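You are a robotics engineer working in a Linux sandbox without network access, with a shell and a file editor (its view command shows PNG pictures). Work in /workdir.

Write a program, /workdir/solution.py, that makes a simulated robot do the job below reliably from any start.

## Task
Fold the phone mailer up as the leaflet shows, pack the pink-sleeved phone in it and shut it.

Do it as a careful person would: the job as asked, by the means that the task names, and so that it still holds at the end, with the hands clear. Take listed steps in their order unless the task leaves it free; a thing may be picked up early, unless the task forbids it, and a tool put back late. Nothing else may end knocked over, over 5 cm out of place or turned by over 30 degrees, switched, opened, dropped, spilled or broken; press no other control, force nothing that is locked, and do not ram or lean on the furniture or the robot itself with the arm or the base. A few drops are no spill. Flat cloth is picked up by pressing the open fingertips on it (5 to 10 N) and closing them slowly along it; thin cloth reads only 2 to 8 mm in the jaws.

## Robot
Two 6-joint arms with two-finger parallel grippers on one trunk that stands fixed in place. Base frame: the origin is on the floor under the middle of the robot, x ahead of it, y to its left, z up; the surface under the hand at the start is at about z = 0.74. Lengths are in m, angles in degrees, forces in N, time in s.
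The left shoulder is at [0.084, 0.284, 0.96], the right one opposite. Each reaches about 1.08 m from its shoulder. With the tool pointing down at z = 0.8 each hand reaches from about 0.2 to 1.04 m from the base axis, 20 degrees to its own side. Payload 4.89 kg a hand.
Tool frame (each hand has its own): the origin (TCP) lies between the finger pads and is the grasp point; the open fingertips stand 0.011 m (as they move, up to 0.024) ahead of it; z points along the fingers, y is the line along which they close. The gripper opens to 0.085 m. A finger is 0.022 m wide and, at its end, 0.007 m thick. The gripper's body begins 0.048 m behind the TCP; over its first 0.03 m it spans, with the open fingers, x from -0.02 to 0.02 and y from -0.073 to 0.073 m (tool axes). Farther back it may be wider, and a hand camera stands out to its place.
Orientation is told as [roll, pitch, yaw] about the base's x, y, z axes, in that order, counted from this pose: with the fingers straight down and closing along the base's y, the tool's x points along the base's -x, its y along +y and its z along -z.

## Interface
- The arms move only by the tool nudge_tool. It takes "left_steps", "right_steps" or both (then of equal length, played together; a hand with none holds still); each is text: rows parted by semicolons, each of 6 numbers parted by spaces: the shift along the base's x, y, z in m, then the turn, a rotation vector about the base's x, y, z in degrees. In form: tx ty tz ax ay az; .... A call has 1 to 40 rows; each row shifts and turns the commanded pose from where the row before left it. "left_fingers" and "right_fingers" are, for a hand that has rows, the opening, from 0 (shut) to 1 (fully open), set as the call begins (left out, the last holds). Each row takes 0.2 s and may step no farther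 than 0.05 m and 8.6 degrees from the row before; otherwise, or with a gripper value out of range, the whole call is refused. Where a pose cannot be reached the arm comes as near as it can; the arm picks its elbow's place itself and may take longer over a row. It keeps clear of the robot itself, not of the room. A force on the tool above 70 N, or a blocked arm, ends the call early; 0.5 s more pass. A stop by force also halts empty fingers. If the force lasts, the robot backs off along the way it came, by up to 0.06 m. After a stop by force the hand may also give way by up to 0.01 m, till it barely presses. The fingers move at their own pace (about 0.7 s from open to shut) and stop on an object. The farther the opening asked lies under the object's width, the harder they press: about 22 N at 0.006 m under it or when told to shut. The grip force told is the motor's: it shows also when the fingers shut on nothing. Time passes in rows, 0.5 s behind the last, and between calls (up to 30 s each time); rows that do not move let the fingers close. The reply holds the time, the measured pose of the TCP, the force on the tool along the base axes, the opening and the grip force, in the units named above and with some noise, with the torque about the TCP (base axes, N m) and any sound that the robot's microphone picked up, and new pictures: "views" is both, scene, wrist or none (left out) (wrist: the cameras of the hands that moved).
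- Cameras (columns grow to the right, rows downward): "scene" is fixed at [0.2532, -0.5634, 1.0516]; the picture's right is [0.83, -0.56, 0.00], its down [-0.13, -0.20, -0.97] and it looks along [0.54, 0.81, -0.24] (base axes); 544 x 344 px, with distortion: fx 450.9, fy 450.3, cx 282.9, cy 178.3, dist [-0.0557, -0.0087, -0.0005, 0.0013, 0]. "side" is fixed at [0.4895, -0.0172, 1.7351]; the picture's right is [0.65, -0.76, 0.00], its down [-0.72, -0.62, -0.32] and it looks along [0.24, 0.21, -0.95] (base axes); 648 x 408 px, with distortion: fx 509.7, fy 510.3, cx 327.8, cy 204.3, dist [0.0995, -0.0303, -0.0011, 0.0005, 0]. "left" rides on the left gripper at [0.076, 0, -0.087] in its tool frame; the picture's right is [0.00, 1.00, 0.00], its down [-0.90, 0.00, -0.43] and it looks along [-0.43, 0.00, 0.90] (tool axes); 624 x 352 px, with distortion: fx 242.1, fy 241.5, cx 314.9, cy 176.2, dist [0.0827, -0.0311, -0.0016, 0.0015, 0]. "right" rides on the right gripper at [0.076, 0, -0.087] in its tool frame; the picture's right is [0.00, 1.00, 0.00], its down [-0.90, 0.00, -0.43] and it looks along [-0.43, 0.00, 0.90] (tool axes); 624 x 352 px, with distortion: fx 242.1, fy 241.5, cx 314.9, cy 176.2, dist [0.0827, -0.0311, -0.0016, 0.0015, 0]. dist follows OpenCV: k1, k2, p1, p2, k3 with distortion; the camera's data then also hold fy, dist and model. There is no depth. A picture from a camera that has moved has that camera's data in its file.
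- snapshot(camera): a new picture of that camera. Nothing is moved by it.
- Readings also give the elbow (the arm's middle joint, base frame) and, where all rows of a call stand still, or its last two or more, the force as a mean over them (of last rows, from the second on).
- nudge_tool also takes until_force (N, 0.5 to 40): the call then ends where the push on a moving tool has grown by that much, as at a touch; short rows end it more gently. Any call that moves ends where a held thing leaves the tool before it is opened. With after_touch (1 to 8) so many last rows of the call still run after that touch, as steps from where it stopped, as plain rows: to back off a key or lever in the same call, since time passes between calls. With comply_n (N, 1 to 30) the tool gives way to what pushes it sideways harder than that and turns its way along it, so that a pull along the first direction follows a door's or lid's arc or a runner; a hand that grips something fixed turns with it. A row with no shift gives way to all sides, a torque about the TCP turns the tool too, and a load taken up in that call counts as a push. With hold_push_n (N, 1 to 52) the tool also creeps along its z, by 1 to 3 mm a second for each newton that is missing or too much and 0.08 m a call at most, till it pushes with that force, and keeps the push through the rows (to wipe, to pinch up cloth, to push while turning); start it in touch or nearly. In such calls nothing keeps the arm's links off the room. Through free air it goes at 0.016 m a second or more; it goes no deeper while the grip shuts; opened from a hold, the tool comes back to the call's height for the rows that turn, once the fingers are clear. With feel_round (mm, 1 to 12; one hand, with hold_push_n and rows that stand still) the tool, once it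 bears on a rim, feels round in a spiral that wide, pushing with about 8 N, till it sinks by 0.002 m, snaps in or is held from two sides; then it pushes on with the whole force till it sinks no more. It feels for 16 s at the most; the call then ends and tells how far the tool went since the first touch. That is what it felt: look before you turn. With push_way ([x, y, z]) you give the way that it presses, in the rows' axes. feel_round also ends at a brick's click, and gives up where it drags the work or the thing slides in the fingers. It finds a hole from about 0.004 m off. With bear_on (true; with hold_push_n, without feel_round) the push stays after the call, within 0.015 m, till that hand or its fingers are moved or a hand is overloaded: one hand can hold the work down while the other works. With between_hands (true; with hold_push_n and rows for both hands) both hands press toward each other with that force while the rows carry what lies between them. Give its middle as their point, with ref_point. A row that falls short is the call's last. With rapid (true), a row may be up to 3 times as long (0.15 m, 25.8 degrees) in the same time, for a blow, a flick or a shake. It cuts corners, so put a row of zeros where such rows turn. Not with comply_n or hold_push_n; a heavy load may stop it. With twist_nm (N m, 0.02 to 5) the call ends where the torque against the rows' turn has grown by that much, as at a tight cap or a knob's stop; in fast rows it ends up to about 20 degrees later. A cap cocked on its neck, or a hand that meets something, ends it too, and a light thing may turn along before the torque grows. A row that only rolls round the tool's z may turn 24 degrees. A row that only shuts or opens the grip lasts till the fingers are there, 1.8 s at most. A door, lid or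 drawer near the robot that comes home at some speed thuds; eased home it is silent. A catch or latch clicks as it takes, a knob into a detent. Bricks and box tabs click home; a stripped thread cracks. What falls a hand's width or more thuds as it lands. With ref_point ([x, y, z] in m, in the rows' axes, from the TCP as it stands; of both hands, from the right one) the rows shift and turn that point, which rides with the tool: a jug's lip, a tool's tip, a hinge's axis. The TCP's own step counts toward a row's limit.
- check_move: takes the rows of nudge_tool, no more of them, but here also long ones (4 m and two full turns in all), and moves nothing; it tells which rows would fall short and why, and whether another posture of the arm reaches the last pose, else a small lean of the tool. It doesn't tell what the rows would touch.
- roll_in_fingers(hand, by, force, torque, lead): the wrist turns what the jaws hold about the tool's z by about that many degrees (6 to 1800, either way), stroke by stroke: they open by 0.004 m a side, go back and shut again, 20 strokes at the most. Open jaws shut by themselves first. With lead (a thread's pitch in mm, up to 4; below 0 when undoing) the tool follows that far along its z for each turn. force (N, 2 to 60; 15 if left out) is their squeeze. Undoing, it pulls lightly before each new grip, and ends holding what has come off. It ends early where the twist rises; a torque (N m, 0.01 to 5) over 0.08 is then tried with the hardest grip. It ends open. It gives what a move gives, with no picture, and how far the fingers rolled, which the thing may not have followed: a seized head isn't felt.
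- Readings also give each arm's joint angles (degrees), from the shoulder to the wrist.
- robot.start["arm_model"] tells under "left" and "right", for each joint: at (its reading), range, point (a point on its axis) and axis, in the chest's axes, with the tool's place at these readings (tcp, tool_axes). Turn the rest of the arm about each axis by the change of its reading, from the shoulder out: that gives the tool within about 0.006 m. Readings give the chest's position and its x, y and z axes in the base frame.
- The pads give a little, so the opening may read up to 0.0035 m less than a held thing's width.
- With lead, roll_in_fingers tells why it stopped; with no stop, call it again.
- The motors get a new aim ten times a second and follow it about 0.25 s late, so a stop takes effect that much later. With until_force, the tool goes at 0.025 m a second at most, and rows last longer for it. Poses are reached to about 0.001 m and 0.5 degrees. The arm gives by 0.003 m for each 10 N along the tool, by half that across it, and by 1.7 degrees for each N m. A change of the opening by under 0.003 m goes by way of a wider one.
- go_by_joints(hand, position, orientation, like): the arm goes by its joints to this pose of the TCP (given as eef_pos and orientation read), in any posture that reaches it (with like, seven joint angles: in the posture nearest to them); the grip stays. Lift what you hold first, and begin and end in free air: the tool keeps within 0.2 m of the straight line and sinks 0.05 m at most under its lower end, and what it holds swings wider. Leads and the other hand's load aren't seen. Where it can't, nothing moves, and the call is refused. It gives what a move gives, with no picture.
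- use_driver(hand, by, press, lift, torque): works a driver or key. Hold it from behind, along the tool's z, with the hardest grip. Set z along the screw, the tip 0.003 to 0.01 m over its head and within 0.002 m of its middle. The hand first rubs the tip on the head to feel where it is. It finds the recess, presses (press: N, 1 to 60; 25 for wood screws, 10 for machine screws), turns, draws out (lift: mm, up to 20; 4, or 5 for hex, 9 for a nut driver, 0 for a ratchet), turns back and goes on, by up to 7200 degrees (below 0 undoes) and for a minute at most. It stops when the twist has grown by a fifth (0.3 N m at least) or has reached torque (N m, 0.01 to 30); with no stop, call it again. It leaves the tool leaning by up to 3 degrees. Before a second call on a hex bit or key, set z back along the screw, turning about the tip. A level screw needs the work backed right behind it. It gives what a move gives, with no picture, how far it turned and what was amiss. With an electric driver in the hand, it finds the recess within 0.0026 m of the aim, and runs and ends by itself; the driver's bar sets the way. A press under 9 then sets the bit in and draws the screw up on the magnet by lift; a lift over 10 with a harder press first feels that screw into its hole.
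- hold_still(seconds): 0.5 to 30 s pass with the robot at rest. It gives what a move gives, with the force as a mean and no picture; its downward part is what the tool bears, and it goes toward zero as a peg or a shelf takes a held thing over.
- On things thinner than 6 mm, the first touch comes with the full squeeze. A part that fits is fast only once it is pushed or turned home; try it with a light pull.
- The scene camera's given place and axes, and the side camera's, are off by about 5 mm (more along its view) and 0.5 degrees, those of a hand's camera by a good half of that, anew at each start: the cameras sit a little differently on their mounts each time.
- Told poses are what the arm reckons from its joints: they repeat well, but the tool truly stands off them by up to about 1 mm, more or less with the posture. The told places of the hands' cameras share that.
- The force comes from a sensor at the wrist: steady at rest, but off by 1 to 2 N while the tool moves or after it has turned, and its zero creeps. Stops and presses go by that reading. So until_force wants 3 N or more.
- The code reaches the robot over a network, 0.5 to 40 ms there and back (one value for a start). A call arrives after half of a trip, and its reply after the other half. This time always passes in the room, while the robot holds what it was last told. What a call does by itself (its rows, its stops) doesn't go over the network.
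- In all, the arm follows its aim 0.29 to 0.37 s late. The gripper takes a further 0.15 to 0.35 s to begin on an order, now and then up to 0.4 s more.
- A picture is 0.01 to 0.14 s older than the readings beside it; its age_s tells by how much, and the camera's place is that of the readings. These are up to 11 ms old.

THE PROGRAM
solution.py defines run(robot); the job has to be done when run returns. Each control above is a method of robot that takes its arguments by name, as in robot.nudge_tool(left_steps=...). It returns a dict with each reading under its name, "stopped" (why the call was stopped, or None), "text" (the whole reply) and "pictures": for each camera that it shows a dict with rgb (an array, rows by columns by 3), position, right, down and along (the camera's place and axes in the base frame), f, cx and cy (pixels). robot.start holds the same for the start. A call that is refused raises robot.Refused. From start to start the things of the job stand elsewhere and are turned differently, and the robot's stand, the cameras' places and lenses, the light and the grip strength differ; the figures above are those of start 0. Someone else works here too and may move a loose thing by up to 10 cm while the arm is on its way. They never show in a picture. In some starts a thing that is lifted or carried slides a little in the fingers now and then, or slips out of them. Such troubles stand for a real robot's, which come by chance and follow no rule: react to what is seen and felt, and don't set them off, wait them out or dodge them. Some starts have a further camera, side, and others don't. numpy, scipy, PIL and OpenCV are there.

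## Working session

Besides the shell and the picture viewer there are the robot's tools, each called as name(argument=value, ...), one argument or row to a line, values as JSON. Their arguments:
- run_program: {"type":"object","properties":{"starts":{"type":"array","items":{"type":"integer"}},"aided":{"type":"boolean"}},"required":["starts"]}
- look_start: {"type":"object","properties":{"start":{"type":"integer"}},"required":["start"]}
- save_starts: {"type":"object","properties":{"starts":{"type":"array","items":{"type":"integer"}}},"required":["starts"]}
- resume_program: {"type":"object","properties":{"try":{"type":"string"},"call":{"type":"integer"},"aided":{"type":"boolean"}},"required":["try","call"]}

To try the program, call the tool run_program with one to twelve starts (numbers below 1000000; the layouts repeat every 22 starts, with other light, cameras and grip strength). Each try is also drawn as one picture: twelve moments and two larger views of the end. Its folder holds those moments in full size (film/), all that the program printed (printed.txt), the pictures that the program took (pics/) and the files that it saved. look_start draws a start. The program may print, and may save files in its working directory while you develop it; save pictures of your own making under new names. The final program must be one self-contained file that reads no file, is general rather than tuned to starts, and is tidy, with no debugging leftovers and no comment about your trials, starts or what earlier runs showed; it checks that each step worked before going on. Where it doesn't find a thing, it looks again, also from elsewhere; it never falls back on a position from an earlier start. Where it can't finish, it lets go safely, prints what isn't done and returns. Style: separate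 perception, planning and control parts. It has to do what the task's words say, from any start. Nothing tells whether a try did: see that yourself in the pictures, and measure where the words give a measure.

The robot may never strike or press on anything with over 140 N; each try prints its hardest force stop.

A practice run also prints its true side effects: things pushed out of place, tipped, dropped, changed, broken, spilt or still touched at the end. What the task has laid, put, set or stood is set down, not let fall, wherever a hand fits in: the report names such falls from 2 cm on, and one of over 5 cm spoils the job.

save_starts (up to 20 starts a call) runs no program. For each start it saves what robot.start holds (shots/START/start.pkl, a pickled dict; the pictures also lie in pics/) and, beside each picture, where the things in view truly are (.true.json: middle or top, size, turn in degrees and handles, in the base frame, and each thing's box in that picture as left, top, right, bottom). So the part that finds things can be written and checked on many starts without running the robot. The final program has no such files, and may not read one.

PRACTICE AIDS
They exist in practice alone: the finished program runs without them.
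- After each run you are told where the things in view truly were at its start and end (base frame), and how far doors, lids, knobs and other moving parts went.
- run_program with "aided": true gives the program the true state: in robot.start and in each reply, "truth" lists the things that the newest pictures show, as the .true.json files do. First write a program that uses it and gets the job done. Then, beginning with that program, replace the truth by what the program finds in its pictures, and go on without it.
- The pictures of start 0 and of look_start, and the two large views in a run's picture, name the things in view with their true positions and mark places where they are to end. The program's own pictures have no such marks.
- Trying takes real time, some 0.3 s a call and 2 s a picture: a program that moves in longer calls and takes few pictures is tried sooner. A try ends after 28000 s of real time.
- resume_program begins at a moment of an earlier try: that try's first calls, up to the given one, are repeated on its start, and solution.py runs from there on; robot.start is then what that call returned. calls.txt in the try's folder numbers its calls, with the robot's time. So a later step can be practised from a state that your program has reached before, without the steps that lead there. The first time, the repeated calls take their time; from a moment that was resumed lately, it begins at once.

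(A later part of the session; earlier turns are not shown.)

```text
14@343 tuck flap err(1.1 0.5 -0.0) BW=84
   phone left True (791.2 330.9 739.7) (-0.8 3.9 -0.0)
   in box (-0.2 -2.7 3.0) -0.3
15@351 the phone err(0.6 0.6 -0.2) TF=44
16@372 the lid err(-0.3 0.4 0.2) BW=91 L=90 TF=90
DONE t=798

start 87: the program ran to its end; ended at 1123 s after 529 calls; force stops 0; side effects: none; picture: runs/051_start87/film.png
truly, at the start (base frame, m): phone mailer middle [0.767, -0.242, 0.741], turned -170.0 degrees; pink-sleeved phone middle [0.956, -0.02, 0.75], turned 170.0 degrees; phone mailer inside top [0.768, -0.246, 0.743], turned -170.0 degrees; phone mailer right inner wall middle [0.581, -0.274, 0.741], turned to 0.0 degrees (shut 90.0, open 0.0); phone mailer right wall top middle [0.61, -0.269, 0.741], turned to 0.0 degrees (shut 90.0, open 0.0); phone mailer right outer wall middle [0.639, -0.264, 0.741], turned to -0.0 degrees (shut 90.0, open 0.0); phone mailer right back ear middle [0.657, -0.346, 0.741], turned to 0.0 degrees (shut 90.0, open 0.0); phone mailer right front ear middle [0.629, -0.18, 0.741], turned to -0.0 degrees (shut 90.0, open 0.0); phone mailer right lid wing middle [0.686, -0.43, 0.741], turned to 0.0 degrees (shut 90.0, open 0.0); phone mailer front wall middle [0.753, -0.158, 0.741], turned to 0.0 degrees (shut 90.0, open 0.0); phone mailer back wall middle [0.782, -0.327, 0.741], turned to -0.0 degrees (shut 90.0, open 0.0); phone mailer left front ear middle [0.877, -0.138, 0.741], turned to -0.0 degrees (shut 90.0, open 0.0); phone mailer lid middle [0.796, -0.409, 0.741], turned to -0.0 degrees (shut 90.0, open 0.0)
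truly, at the end (base frame, m): phone mailer middle [0.658, -0.34, 0.741], turned 122.0 degrees; pink-sleeved phone middle [0.662, -0.342, 0.753], turned -148.0 degrees; phone mailer inside top [0.655, -0.343, 0.743], turned 122.0 degrees; phone mailer right wall top middle [0.605, -0.255, 0.795], turned to 90.1 degrees (shut 90.0, open 0.0); phone mailer back wall middle [0.609, -0.371, 0.768], turned to 91.4 degrees (shut 90.0, open 0.0); phone mailer right back ear middle [0.578, -0.273, 0.766], turned to 89.9 degrees (shut 90.0, open 0.0); phone mailer lid middle [0.658, -0.341, 0.794], turned to 89.5 degrees (shut 90.0, open 0.0); phone mailer right lid wing middle [0.613, -0.265, 0.775], turned to 100.4 degrees (shut 90.0, open 0.0); phone mailer right inner wall middle [0.607, -0.258, 0.768], turned to 89.1 degrees (shut 90.0, open 0.0); phone mailer right outer wall middle [0.604, -0.252, 0.768], turned to 89.5 degrees (shut 90.0, open 0.0); phone mailer right front ear middle [0.634, -0.238, 0.767], turned to 89.7 degrees (shut 90.0, open 0.0); phone mailer left wall top middle [0.711, -0.426, 0.795], turned to 88.7 degrees (shut 90.0, open 0.0); phone mailer left back ear middle [0.683, -0.443, 0.766], turned to 89.5 degrees (shut 90.0, open 0.0); phone mailer left lid wing middle [0.706, -0.415, 0.775], turned to 100.5 degrees (shut 90.0, open 0.0); phone mailer tuck flap middle [0.706, -0.311, 0.77], turned to 90.1 degrees (shut 90.0, open 0.0); phone mailer left inner wall middle [0.709, -0.422, 0.769], turned to 90.5 degrees (shut 90.0, open 0.0)
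truly, parts that move: phone mailer right inner wall turns from 90 (shut) to 0 (open) degrees: 0 at the start, 0 to 109.1 on the way, 89.1 at the end; phone mailer right wall top turns from 90 (shut) to 0 (open) degrees: 0 at the start, -0.4 to 98.9 on the way, 90.1 at the end; phone mailer right outer wall turns from 90 (shut) to 0 (open) degrees: -0 at the start, -0.1 to 90.7 on the way, 89.5 at the end; phone mailer right back ear turns from 90 (shut) to 0 (open) degrees: 0 at the start, -48.9 to 164.1 on the way, 89.9 at the end; phone mailer right front ear turns from 90 (shut) to 0 (open) degrees: -0 at the start, -45.6 to 158.3 on the way, 89.7 at the end; phone mailer right lid wing turns from 90 (shut) to 0 (open) degrees: 0 at the start, 0 to 172 on the way, 100.4 at the end; phone mailer front wall turns from 90 (shut) to 0 (open) degrees: 0 at the start, 0 to 150.9 on the way, 88.8 at the end; phone mailer back wall turns from 90 (shut) to 0 (open) degrees: -0 at the start, -0 to 152.9 on the way, 91.4 at the end
plan r+1 (698.0 -258.2 255.3) r-1 (634.8 -336.3 105.3) r+1 (620.6 -322.3 245.3) r-1 (627.7 -329.3 135.3) r-1 (641.9 -343.4 115.3)
   phone right True (951.2 -18.8 740.0) (-4.8 1.2 0.9)
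calib [68, 89, 94, 94] z 739.9 r(0.8 -2.4 -6.0 0.4 -0.0 -0.1)
2@29 within reach err(-0.2 0.7 -0.2) 
3@82 back wall err(0.5 0.4 0.3) BW=88 LBE=-29 L=-25 RBE=-26
4@113 front wall err(1.3 1.2 -0.3) FW=90 LFE=-24 RFE=-24
5@142 two ears err(0.8 2.7 -0.7) RBE=98 RFE=94
7@191 two ears err(0.1 -0.5 -0.2) LBE=96 LFE=95
   !!256 heard: click, click
8@224 side wall err(-0.0 -0.0 -0.1) LBE=90 LFE=90 LIW=90 LOW=89 LWT=89
   !!314 heard: click, click
10@273 side wall err(-0.4 1.2 -0.3) RBE=90 RFE=90 RIW=90 ROW=90 RWT=90
11@322 the lid err(-0.8 1.2 -0.3) L=-23 RLW=101
13@353 the lid err(1.8 -0.6 -0.0) LLW=101
14@384 tuck flap err(2.1 -0.7 0.1) BW=84 L=-22
   phone right True (490.5 -631.5 739.9) (-2.5 2.5 -0.3)
   in box (-1.0 -3.0 3.0) -0.2
15@392 the phone err(0.6 0.1 -0.2) TF=45
TROUBLE in step 16 @423 shut the lid call 526 : the lid does not stay shut err(1.2 -0.3 -0.3) BW=91 L=90 TF=90

start 55: the program ran to its end; ended at 971 s after 482 calls; force stops 0; side effects: none; picture: runs/051_start55/film.png
truly, at the start (base frame, m): phone mailer middle [0.566, -0.563, 0.741], turned -151.0 degrees; pink-sleeved phone middle [0.682, -0.351, 0.75], turned 13.0 degrees; phone mailer inside top [0.568, -0.566, 0.743], turned -151.0 degrees; phone mailer front wall middle [0.526, -0.488, 0.741], turned to 0.0 degrees (shut 90.0, open 0.0); phone mailer right outer wall middle [0.452, -0.625, 0.741], turned to -0.0 degrees (shut 90.0, open 0.0); phone mailer right front ear middle [0.416, -0.549, 0.741], turned to -0.0 degrees (shut 90.0, open 0.0); phone mailer right wall top middle [0.426, -0.639, 0.741], turned to 0.0 degrees (shut 90.0, open 0.0); phone mailer right inner wall middle [0.4, -0.654, 0.741], turned to 0.0 degrees (shut 90.0, open 0.0); phone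 mailer back wall middle [0.607, -0.638, 0.741], turned to -0.0 degrees (shut 90.0, open 0.0); phone mailer right back ear middle [0.496, -0.697, 0.741], turned to 0.0 degrees (shut 90.0, open 0.0); phone mailer left front ear middle [0.637, -0.429, 0.741], turned to -0.0 degrees (shut 90.0, open 0.0); phone mailer left outer wall middle [0.681, -0.501, 0.741], turned to -0.0 degrees (shut 90.0, open 0.0); phone mailer right lid wing middle [0.551, -0.766, 0.741], turned to 0.0 degrees (shut 90.0, open 0.0); phone mailer lid middle [0.648, -0.712, 0.741], turned to -0.0 degrees (shut 90.0, open 0.0); phone mailer left back ear middle [0.717, -0.577, 0.741], turned to 0.0 degrees (shut 90.0, open 0.0); phone mailer left wall top middle [0.707, -0.486, 0.741], turned to 0.0 degrees (shut 90.0, open 0.0)
truly, at the end (base frame, m): phone mailer middle [0.686, -0.413, 0.741], turned -78.0 degrees; pink-sleeved phone middle [0.683, -0.411, 0.753], turned 12.0 degrees; phone mailer inside top [0.69, -0.413, 0.743], turned -78.0 degrees; phone mailer tuck flap middle [0.63, -0.425, 0.771], turned to 91.0 degrees (shut 90.0, open 0.0); phone mailer front wall middle [0.627, -0.426, 0.768], turned to 88.9 degrees (shut 90.0, open 0.0); phone mailer left front ear middle [0.632, -0.322, 0.767], turned to 89.7 degrees (shut 90.0, open 0.0); phone mailer lid middle [0.686, -0.413, 0.795], turned to 88.5 degrees (shut 90.0, open 0.0); phone mailer left wall top middle [0.665, -0.315, 0.795], turned to 87.8 degrees (shut 90.0, open 0.0); phone mailer left lid wing middle [0.666, -0.327, 0.776], turned to 100.2 degrees (shut 90.0, open 0.0); phone mailer left inner wall middle [0.666, -0.319, 0.769], turned to 91.5 degrees (shut 90.0, open 0.0); phone mailer left outer wall middle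 [0.665, -0.312, 0.768], turned to 89.5 degrees (shut 90.0, open 0.0); phone mailer right front ear middle [0.673, -0.518, 0.767], turned to 89.5 degrees (shut 90.0, open 0.0); phone mailer right wall top middle [0.706, -0.511, 0.795], turned to 88.3 degrees (shut 90.0, open 0.0); phone mailer left back ear middle [0.697, -0.309, 0.766], turned to 89.9 degrees (shut 90.0, open 0.0); phone mailer right inner wall middle [0.705, -0.508, 0.769], turned to 90.9 degrees (shut 90.0, open 0.0); phone mailer right outer wall middle [0.707, -0.515, 0.768], turned to 89.5 degrees (shut 90.0, open 0.0)
truly, parts that move: phone mailer front wall turns from 90 (shut) to 0 (open) degrees: 0 at the start, 0 to 151.1 on the way, 88.9 at the end; phone mailer right outer wall turns from 90 (shut) to 0 (open) degrees: -0 at the start, -0.1 to 90.8 on the way, 89.5 at the end; phone mailer right front ear turns from 90 (shut) to 0 (open) degrees: -0 at the start, -46.3 to 162.2 on the way, 89.5 at the end; phone mailer right wall top turns from 90 (shut) to 0 (open) degrees: 0 at the start, 0 to 99.1 on the way, 88.3 at the end; phone mailer right inner wall turns from 90 (shut) to 0 (open) degrees: 0 at the start, 0 to 109 on the way, 90.9 at the end; phone mailer back wall turns from 90 (shut) to 0 (open) degrees: -0 at the start, -0 to 153.8 on the way, 91.4 at the end; phone mailer right back ear turns from 90 (shut) to 0 (open) degrees: 0 at the start, -55.8 to 163.9 on the way, 89.5 at the end; phone mailer left front ear turns from 90 (shut) to 0 (open) degrees: -0 at the start, -46.3 to 161.3 on the way, 89.7 at the end
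plan r-1 (580.8 -440.0 114.3) r+1 (652.5 -370.2 284.3) r-1 (652.5 -370.2 124.3) r+1 (652.5 -370.2 274.3) r+1 (687.3 -406.0 284.3)
   phone right True (680.3 -355.2 740.0) (-1.7 -4.2 -0.9)
calib [77, 79, 74] z 739.9 r(0.7 0.0 -0.1 -0.0 0.0 0.0)
2@23 within reach err(0.9 -0.4 -0.2) 
3@84 back wall err(1.0 0.0 -0.2) BW=88 LBE=-28 L=-27 RBE=-31
4@113 front wall err(1.4 0.7 0.2) FW=90 LFE=-25 RFE=-25
5@144 two ears err(1.7 0.6 -0.0) BW=86 LBE=97 LFE=96
7@193 two ears err(-1.7 0.6 0.3) RBE=97 RFE=97
   !!260 heard: click, click
8@226 side wall err(-1.8 0.7 0.4) RBE=90 RFE=90 RIW=91 ROW=90 RWT=88
   !!340 heard: click, click
10@278 side wall err(1.8 -4.2 -0.4) LBE=90 LFE=90 LIW=92 LOW=90 LWT=88
11@343 the lid err(1.3 -4.0 -0.3) BW=91 LLW=100 L=-25
13@374 the lid err(-2.3 0.4 0.0) L=-28 RLW=100
14@405 tuck flap err(-2.8 0.4 0.0) BW=86 L=-22
   phone right True (303.5 -752.5 739.9) (1.5 -2.5 0.0)
   in box (1.9 -3.5 3.0) -0.4
15@413 the phone err(-1.1 1.5 0.7) TF=46
16@444 the lid err(-1.3 1.1 0.2) BW=91 L=88 TF=91
DONE t=967

start 77: the program ran to its end; ended at 1136 s after 539 calls; force stops 0; side effects: none; picture: runs/051_start77/film.png
truly, at the start (base frame, m): phone mailer middle [0.566, -0.563, 0.741], turned -151.0 degrees; pink-sleeved phone middle [0.682, -0.351, 0.75], turned 13.0 degrees; phone mailer inside top [0.568, -0.566, 0.743], turned -151.0 degrees; phone mailer right front ear middle [0.416, -0.549, 0.741], turned to -0.0 degrees (shut 90.0, open 0.0); phone mailer right wall top middle [0.426, -0.639, 0.741], turned to 0.0 degrees (shut 90.0, open 0.0); phone mailer right outer wall middle [0.452, -0.625, 0.741], turned to -0.0 degrees (shut 90.0, open 0.0); phone mailer right inner wall middle [0.4, -0.654, 0.741], turned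 to 0.0 degrees (shut 90.0, open 0.0); phone mailer front wall middle [0.526, -0.488, 0.741], turned to 0.0 degrees (shut 90.0, open 0.0); phone mailer right back ear middle [0.496, -0.697, 0.741], turned to 0.0 degrees (shut 90.0, open 0.0); phone mailer back wall middle [0.607, -0.638, 0.741], turned to -0.0 degrees (shut 90.0, open 0.0); phone mailer left front ear middle [0.637, -0.429, 0.741], turned to -0.0 degrees (shut 90.0, open 0.0)
truly, at the end (base frame, m): phone mailer middle [0.655, -0.393, 0.741], turned -92.0 degrees; pink-sleeved phone middle [0.653, -0.391, 0.753], turned -2.0 degrees; phone mailer inside top [0.659, -0.393, 0.743], turned -92.0 degrees; phone mailer front wall middle [0.596, -0.391, 0.768], turned to 88.8 degrees (shut 90.0, open 0.0); phone mailer tuck flap middle [0.599, -0.391, 0.769], turned to 90.0 degrees (shut 90.0, open 0.0); phone mailer lid middle [0.656, -0.393, 0.794], turned to 89.5 degrees (shut 90.0, open 0.0); phone mailer right wall top middle [0.652, -0.493, 0.795], turned to 89.8 degrees (shut 90.0, open 0.0); phone mailer right front ear middle [0.618, -0.492, 0.767], turned to 89.5 degrees (shut 90.0, open 0.0); phone mailer left wall top middle [0.659, -0.293, 0.795], turned to 88.9 degrees (shut 90.0, open 0.0); phone mailer left front ear middle [0.626, -0.292, 0.767], turned to 89.8 degrees (shut 90.0, open 0.0); phone mailer right inner wall middle [0.652, -0.489, 0.769], turned to 89.4 degrees (shut 90.0, open 0.0); phone mailer left lid wing middle [0.658, -0.304, 0.775], turned to 100.3 degrees (shut 90.0, open 0.0); phone mailer right outer wall middle [0.651, -0.496, 0.768], turned to 89.5 degrees (shut 90.0, open 0.0); phone mailer left inner wall middle [0.659, -0.297, 0.769], turned to 90.3 degrees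 (shut 90.0, open 0.0); phone mailer left outer wall middle [0.659, -0.29, 0.768], turned to 89.5 degrees (shut 90.0, open 0.0); phone mailer back wall middle [0.714, -0.395, 0.768], turned to 91.4 degrees (shut 90.0, open 0.0)
truly, parts that move: phone mailer right front ear turns from 90 (shut) to 0 (open) degrees: -0 at the start, -50.7 to 161.7 on the way, 89.5 at the end; phone mailer right wall top turns from 90 (shut) to 0 (open) degrees: 0 at the start, -0.1 to 98.5 on the way, 89.8 at the end; phone mailer right outer wall turns from 90 (shut) to 0 (open) degrees: -0 at the start, -0.1 to 90.9 on the way, 89.5 at the end; phone mailer right inner wall turns from 90 (shut) to 0 (open) degrees: 0 at the start, 0 to 107.7 on the way, 89.4 at the end; phone mailer front wall turns from 90 (shut) to 0 (open) degrees: 0 at the start, 0 to 152.3 on the way, 88.8 at the end; phone mailer right back ear turns from 90 (shut) to 0 (open) degrees: 0 at the start, -55.6 to 162.4 on the way, 89.5 at the end; phone mailer back wall turns from 90 (shut) to 0 (open) degrees: -0 at the start, -0 to 153.7 on the way, 91.4 at the end; phone mailer left front ear turns from 90 (shut) to 0 (open) degrees: -0 at the start, -50.7 to 162.7 on the way, 89.8 at the end
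plan r-1 (578.5 -437.1 115.0) r+1 (649.2 -366.4 285.0) r-1 (649.2 -366.4 125.0) r+1 (649.2 -366.4 275.0) r+1 (670.4 -387.6 275.0)
   phone right True (676.9 -359.7 740.0) (-5.1 -8.7 -0.5)
   track46 r 40 [11] False err(14.0 -53.4 -29.1)
   track57 r 40 [9] False err(16.1 -52.0 -28.3)
calib [71, 99, 75] z 739.8 r(3.8 0.9 0.1 0.1 0.0 -0.1)
2@23 within reach err(0.8 0.2 -0.2) 
3@95 back wall err(0.9 0.7 -0.5) BW=88 LBE=-28 L=-27 RBE=-31
4@124 front wall err(1.1 1.9 0.2) FW=91 LFE=-28 RFE=-28
5@153 two ears err(1.2 1.0 -0.2) BW=86 LBE=96 LFE=97
7@202 two ears err(-0.3 0.3 0.1) RBE=96 RFE=97
   !!262 heard: click, click
8@235 side wall err(-1.3 0.4 -0.1) RBE=90 RFE=90 RIW=89 ROW=90 RWT=90
   !!330 heard: click, click
10@284 side wall err(3.3 -0.5 0.2) LBE=90 LFE=90 LIW=91 LOW=90 LWT=88
11@333 the lid err(3.2 -0.6 0.4) BW=89 LLW=101 L=-25
13@364 the lid err(-1.8 -0.2 -0.4) RLW=101
14@395 tuck flap err(-2.0 -0.2 -0.5) BW=85 L=-22
   phone right True (294.5 -726.5 739.8) (0.5 -2.5 0.0)
   in box (2.9 -2.4 3.0) 0.1
15@403 the phone err(-1.0 0.0 0.3) TF=45
16@434 the lid err(-1.0 0.8 0.2) BW=91 FW=89 L=90 TF=90
DONE t=1133
```

```bash
cd /workdir && ls && wc -l src/*.py
```

```text
build.sh
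dbg.sh
dev
mk.sh
pics
runs
shots
solution.py
src
start0
tmp
  137 src/a_geometry.py
  276 src/b_see.py
  434 src/c_paths.py
  304 src/d_plan.py
  142 src/e_control.py
  533 src/f_job.py
  164 src/z_dbg.py
 1990 total
```

```bash
cd /workdir && cat src/b_see.py
```

```text
# ============================================================================
# Perception
# ============================================================================

# Hues are (log red/blue, log green^2/(red*blue)), counted from the table's grey.
CARD_HUE = vec(0.40, 0.055)
MAP_CELL = 5.0
MAP_X, MAP_Y = np.arange(-100, 1400, MAP_CELL), np.arange(-1200, 1200, MAP_CELL)

# Points along edges of the mailer: place, outward direction, and the heights of
# the edge's foot and top.
Edges = namedtuple('Edges', 'points outward foot top')
# The frame on the table's near edge, the y at which the table begins and ends
# in that frame, and a map of where it is bare.
Table = namedtuple('Table', 'edge first last bare')
# The phone's frame, x along it, and whether all of it was seen.
Sighting = namedtuple('Sighting', 'frame whole')


def edges_along(lines):
    """Edges from lines (start, end, foot, top) that have the mailer on their left."""
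    rows = []
    for start, end, foot, top in lines:
        start, end = vec(*start, 0), vec(*end, 0)
        length = np.linalg.norm(end - start)
        if length >= 15:
            way = unit(end - start)
            rows += [(start + way * d, np.cross(way, Z), foot, top) for d in steps(3, length - 3, 3)]
    return Edges(*map(np.array, zip(*rows)))


def blank_edges():
    ends = np.roll(OUTLINE, -1, 0)
    return edges_along((a, b, 0, CARD) for a, b in zip(OUTLINE[:-1], ends))


def tray_edges(rolled):
    """The edges that are fixed to the base once the walls stand and these sides are rolled."""
    lines = [((-98, -60.5), (98, -60.5), 1, 53)]
    for side in (1, -1):
        if side in rolled:
            lines.append(((104.5 * side, -56 * side), (104.5 * side, 56 * side), 1, RIM))
        else:
            corners = side * np.array(INNER_WALL)
            lines += [(a, b, 0, CARD) for a, b in zip(corners, corners[1:])]
    return edges_along(lines)


def table_grey(hues):
    """The least warm of the common, nearly neutral hues."""
    counts, warm, green = np.histogram2d(*hues.T, (45, 24), ((-0.15, 0.3), (-0.1, 0.14)))
    counts = cv2.GaussianBlur(counts, (0, 0), 1.5)
    peaks = (counts == cv2.dilate(counts, np.ones((9, 9)))) & (counts >= 0.15 * counts.max())
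    i, j = np.argwhere(peaks)[0]
    return vec(warm[i], green[j]) + 0.005


class View:
    """A picture with its camera, and what the colours of its pixels say."""

    def __init__(self, name, picture, mount, grey=None):
        self.name, self.picture, self.mount = name, picture, mount
        rgb = cv2.GaussianBlur(np.asarray(picture['rgb'], np.float32), (0, 0), 0.8) + 1
        red, green, blue = np.moveaxis(np.log(rgb), 2, 0)
        self.hues = np.dstack([red - blue, 2 * green - red - blue])
        self.light = rgb.max(2) / np.percentile(rgb.max(2), 80)
        self.lit = self.light > 0.3
        self.classify(table_grey(self.hues[self.lit]) if grey is None else grey)

    def classify(self, grey):
        self.grey = grey
        warm, green = np.moveaxis(self.hues - grey, 2, 0)
        self.warmth = np.where(self.light > 0.1, np.clip(warm / CARD_HUE[0], -0.2, 1), np.nan)
        self.card = self.lit & (np.hypot(warm - CARD_HUE[0], green - CARD_HUE[1]) < 0.13)
        self.bare = self.lit & (warm < 0.14) & (np.abs(green + 0.3 * np.minimum(warm, 0)) < 0.09)
        self.pink = (self.light > 0.6) & (green < -0.28) & (warm > 0.05) & (warm < 0.6)

    def balance(self, blank):
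        """Take the camera's colour cast from the flat blank; False if too little of it shows."""
        points = blank.to_base(grid(steps(-130, 130, 10), steps(-90, 200, 10), [CARD]))
        hues = np.array([self.sample(np.where(self.lit, self.hues[..., i], np.nan), points) for i in (0, 1)])
        if np.isfinite(hues).mean() < 0.25:
            return False
        self.classify(np.nanmedian(hues, 1) - CARD_HUE)
        return True

    def camera(self, mount=None):
        """Position and axes, corrected by the mount's shift and turn."""
        mount = self.mount if mount is None else mount
        axes = np.array([self.picture[name] for name in ('right', 'down', 'along')])
        return 1000 * np.array(self.picture['position']) + mount[:3] @ axes, rotation(mount[3:]) @ axes

    def rays(self, points):
        position, axes = self.camera()
        return (points - position) @ axes.T

    def sample(self, image, points):
        """The image's values where the points are seen; NaN outside of the picture."""
        lens, rays = self.picture, self.rays(np.asarray(points, float))
        depth = np.where(rays[..., 2] > 1, rays[..., 2], np.nan)
        x, y = rays[..., 0] / depth, rays[..., 1] / depth
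        k1, k2, p1, p2, k3 = lens.get('dist', np.zeros(5))
        r2 = x * x + y * y
        scale = np.where(r2 < 2.4, 1 + r2 * (k1 + r2 * (k2 + r2 * k3)), np.nan)
        u = lens['f'] * (x * scale + 2 * p1 * x * y + p2 * (r2 + 2 * x * x)) + lens['cx']
        v = lens.get('fy', lens['f']) * (y * scale + p1 * (r2 + 2 * y * y) + 2 * p2 * x * y) + lens['cy']
        u, v = (np.nan_to_num(w, nan=-9).reshape(-1, w.shape[-1]).astype(np.float32) for w in (u, v))
        values = cv2.remap(np.asarray(image, np.float32), u, v, cv2.INTER_LINEAR, borderValue=np.nan)
        return values.reshape(depth.shape)

    def share(self, mask, points):
        """Which share of the points that can be seen lies in the mask."""
        values = self.sample(np.where(self.lit, mask, np.nan), points)
        seen = np.isfinite(values)
        return values[seen].mean() if seen.mean() > 0.3 else np.nan

    def silhouette(self, edges, frame):
        """The edges' points at the height at which they bound the mailer in this view."""
        eye = frame.from_base(self.camera()[0])
        facing = ((eye - edges.points) * edges.outward).sum(1) > 0
        return edges.points + np.where(facing, edges.foot, edges.top)[:, None] * Z


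def map_points(height):
    return grid(MAP_X, MAP_Y, [height]).reshape(len(MAP_X), len(MAP_Y), 3)


def map_of(views, kind, height):
    """A plan of the table's plane: the share of the views in which each cell is of this kind."""
    layers = np.array([view.sample(np.where(view.lit, getattr(view, kind), np.nan), map_points(height))
                       for view in views])
    return (np.nansum(layers, 0) / np.maximum(np.isfinite(layers).sum(0), 1)).astype(np.float32)


def map_lookup(plan, points):
    i = np.rint((points[..., 0] - MAP_X[0]) / MAP_CELL).astype(int)
    j = np.rint((points[..., 1] - MAP_Y[0]) / MAP_CELL).astype(int)
    return plan[np.clip(i, 0, plan.shape[0] - 1), np.clip(j, 0, plan.shape[1] - 1)]


def find_blank(views, height):
    """The rough frame of the flat blank anywhere on the table, or None."""
    evidence = map_of(views, 'card', height) - map_of(views, 'bare', height)
    half, best = 64, (0.0, None)
    for yaw in range(0, 360, 4):
        corners = spin(np.c_[OUTLINE, 0 * OUTLINE[:, 0]], vec(yaw))[0, :, 1::-1] / MAP_CELL + half
        inside = cv2.fillPoly(np.zeros((2 * half + 1,) * 2, np.float32), [np.rint(corners).astype(np.int32)], 1)
        around = cv2.dilate(inside, np.ones((13, 13))) - inside
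        scores = cv2.filter2D(evidence, -1, (inside / inside.sum() - around / around.sum()) / 2,
                              borderType=cv2.BORDER_CONSTANT)
        i, j = np.unravel_index(scores.argmax(), scores.shape)
        if scores[i, j] > best[0]:
            best = scores[i, j], Frame((MAP_X[i], MAP_Y[j], height), yaw)
    return best[1] if best[0] > 0.45 else None


def search_edges(view, edges, frame, distance, angle):
    """The frame near the given one that best puts card inside of the edges and none outside."""
    points, outward = view.silhouette(edges, frame)[::3], edges.outward[::3]
    shifts = np.arange(-distance, distance + 1, 4.0)
    origins = frame.origin + grid(shifts, shifts, [0])
    best = -np.inf, frame
    for yaw in frame.yaw + np.arange(-angle, angle + 1, 2.0):
        inner, outer = (view.sample(view.warmth, spin(points + way * outward, vec(yaw)) + origins[:, None])
                        for way in (-4, 4))
        scores = np.nansum(np.clip(inner - outer, 0, 1) ** 2, 1)
        if scores.max() > best[0]:
            best = scores.max(), Frame(origins[scores.argmax()], yaw)
    return best[1]


def trace_edges(view, edges, frame, width):
    """Which edge points show within this width of their place, their heights and their rays."""
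    points = view.silhouette(edges, frame)
    offsets = np.arange(-width - 4, width + 4.1, 0.5)
    profiles = view.sample(view.warmth, frame.to_base(points[:, None] + offsets[:, None] * edges.outward[:, None]))
    means = np.lib.stride_tricks.sliding_window_view(profiles, 8, 1).mean(-1)
    inner, outer = means[:, :-9], means[:, 9:]
    fall = np.nan_to_num(np.where(inner > 0.6, inner - outer, 0))
    peak = fall.argmax(1)
    found = np.flatnonzero((fall.max(1) > 0.4) & (peak > 0) & (peak < fall.shape[1] - 1))
    seen = points[found] + offsets[8 + peak[found], None] * edges.outward[found]
    return found, points[found, 2], view.rays(frame.to_base(seen))


def fit_edges(views, edges, frame, calibrate=False):
    """Fit the frame, and with calibrate the cameras' mounts, to the edges in the views.

    Returns the frame and, for each view, how many edge points agree with it in
    the direction, x or y, that has fewer of them.
    """
    names = sorted({view.name for view in views}) if calibrate else []
    spread = np.tile([3, 3, 3, 0.3, 0.3, 0.3], len(names))

    def mount_of(view, values):
        return values[3:].reshape(-1, 6)[names.index(view.name)] if calibrate else view.mount

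    def misses(values):
        trial, parts = Frame((*values[:2], frame.origin[2]), values[2]), []
        for view, (found, heights, rays) in zip(views, traces):
            position, axes = view.camera(mount_of(view, values))
            ways = rays @ axes
            hits = position + ways * ((trial.origin[2] + heights - position[2]) / ways[:, 2])[:, None]
            parts.append(((trial.from_base(hits) - edges.points[found]) * edges.outward[found]).sum(1))
        return parts

    def residuals(values):
        miss = np.concatenate(misses(values))
        return np.r_[np.sign(miss) * np.sqrt(np.log1p(miss ** 2)), 2 * values[3:] / spread,
                     0.05 * (values[:3] - first[:3])]

    values = first = np.r_[frame.origin[:2], frame.yaw, 0 * spread]
    for width in (9, 5, 3):
        for view in views:
            view.mount = mount_of(view, values)
        traces = [trace_edges(view, edges, frame, width) for view in views]
        values = least_squares(residuals, values, x_scale='jac', max_nfev=30).x
        frame = Frame((*values[:2], frame.origin[2]), values[2])
    for view in views:
        view.mount = mount_of(view, values)
    return frame, [int((np.abs(edges.outward[found[np.abs(miss) < 1.5], :2]) > 0.7).sum(0).min())
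                   for miss, (found, _, _) in zip(misses(values), traces)]


def find_table(views, blank):
    """The table with its edge between robot and blank, or None."""
    height = blank.origin[2]
    bare = map_of(views, 'bare', height)
    top = np.minimum(bare + map_of(views, 'card', height) + map_of(views, 'pink', height), 1)
    beyond = map_of(views, 'lit', height) - top
    line = grid([0], np.arange(-450, 451, 10.0), [0])
    depths = np.arange(40, 420, 2.0)
    best, edge = 0.2, None
    for yaw in azimuth(blank.origin) + np.arange(-75, 75, 0.5):
        inward = heading(yaw)
        points = spin(line, vec(yaw)) + (blank.origin - depths[:, None] * inward)[:, None]
        scores = sum(map_lookup(top, points + way * inward) * map_lookup(beyond, points - way * inward)
                     for way in (3, 7, 15)).mean(1) / 3
        if scores.max() > best:
            best, edge = scores.max(), Frame(blank.origin - depths[scores.argmax()] * inward, yaw)
    if edge is None:
        return None
    along = np.arange(-1000, 1001, 10.0)
    shares = map_lookup(top, edge.to_base(grid(steps(30, 330, 10), along, [0]))).reshape(-1, len(along))
    off = along[shares.mean(0) < 0.6]
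    return Table(edge, max([-1000, *off[off < -220]]), min([1000, *off[off > 220]]), bare)


def find_phone(view, height, near=None):
    """The phone's frame, x along it, where it lies on a surface of this height; or None."""
    level = height + PHONE_HEIGHT - 2
    if near is None:
        pink = cv2.blur(map_of([view], 'pink', level), (21, 21))
        near = map_points(level)[np.unravel_index(pink.argmax(), pink.shape)]
    cells = np.arange(-130, 131, 2.0)
    points = grid(near[0] + cells, near[1] + cells, [level])
    pink = np.nan_to_num(view.sample(view.pink, points.reshape(len(cells), -1, 3))) > 0.5
    pink = cv2.morphologyEx(pink.astype(np.uint8), cv2.MORPH_OPEN, np.ones((3, 3), np.uint8))
    if pink.sum() < 350:
        return None
    corners = cv2.boxPoints(cv2.minAreaRect(points[pink.ravel() > 0, :2].astype(np.float32)))
    across, along = sorted([corners[1] - corners[0], corners[2] - corners[1]], key=np.linalg.norm)
    whole = abs(np.linalg.norm(across) - PHONE_WIDTH) < 14 and abs(np.linalg.norm(along) - PHONE_LENGTH) < 22
    return Sighting(Frame((*corners.mean(0), height), azimuth(along)), whole)


def looks_shut(view, box, side):
    """Whether nothing stands up from the box, or shows of the phone, in a view from this side."""
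    over_lid = grid(steps(-80, 80, 10), steps(20, 50, 10), steps(120, 150, 10))
    over_rim = grid([-90 * side], steps(-45, -5, 5), steps(74, 84, 2))
    inside = grid(steps(-60, 60, 10), steps(-30, 30, 10), [PHONE_HEIGHT])
    card = view.warmth > 0.6
    return all(view.share(mask, box.to_base(points)) < 0.35
               for mask, points in ((card, over_lid), (card, over_rim), (view.pink, inside)))
```

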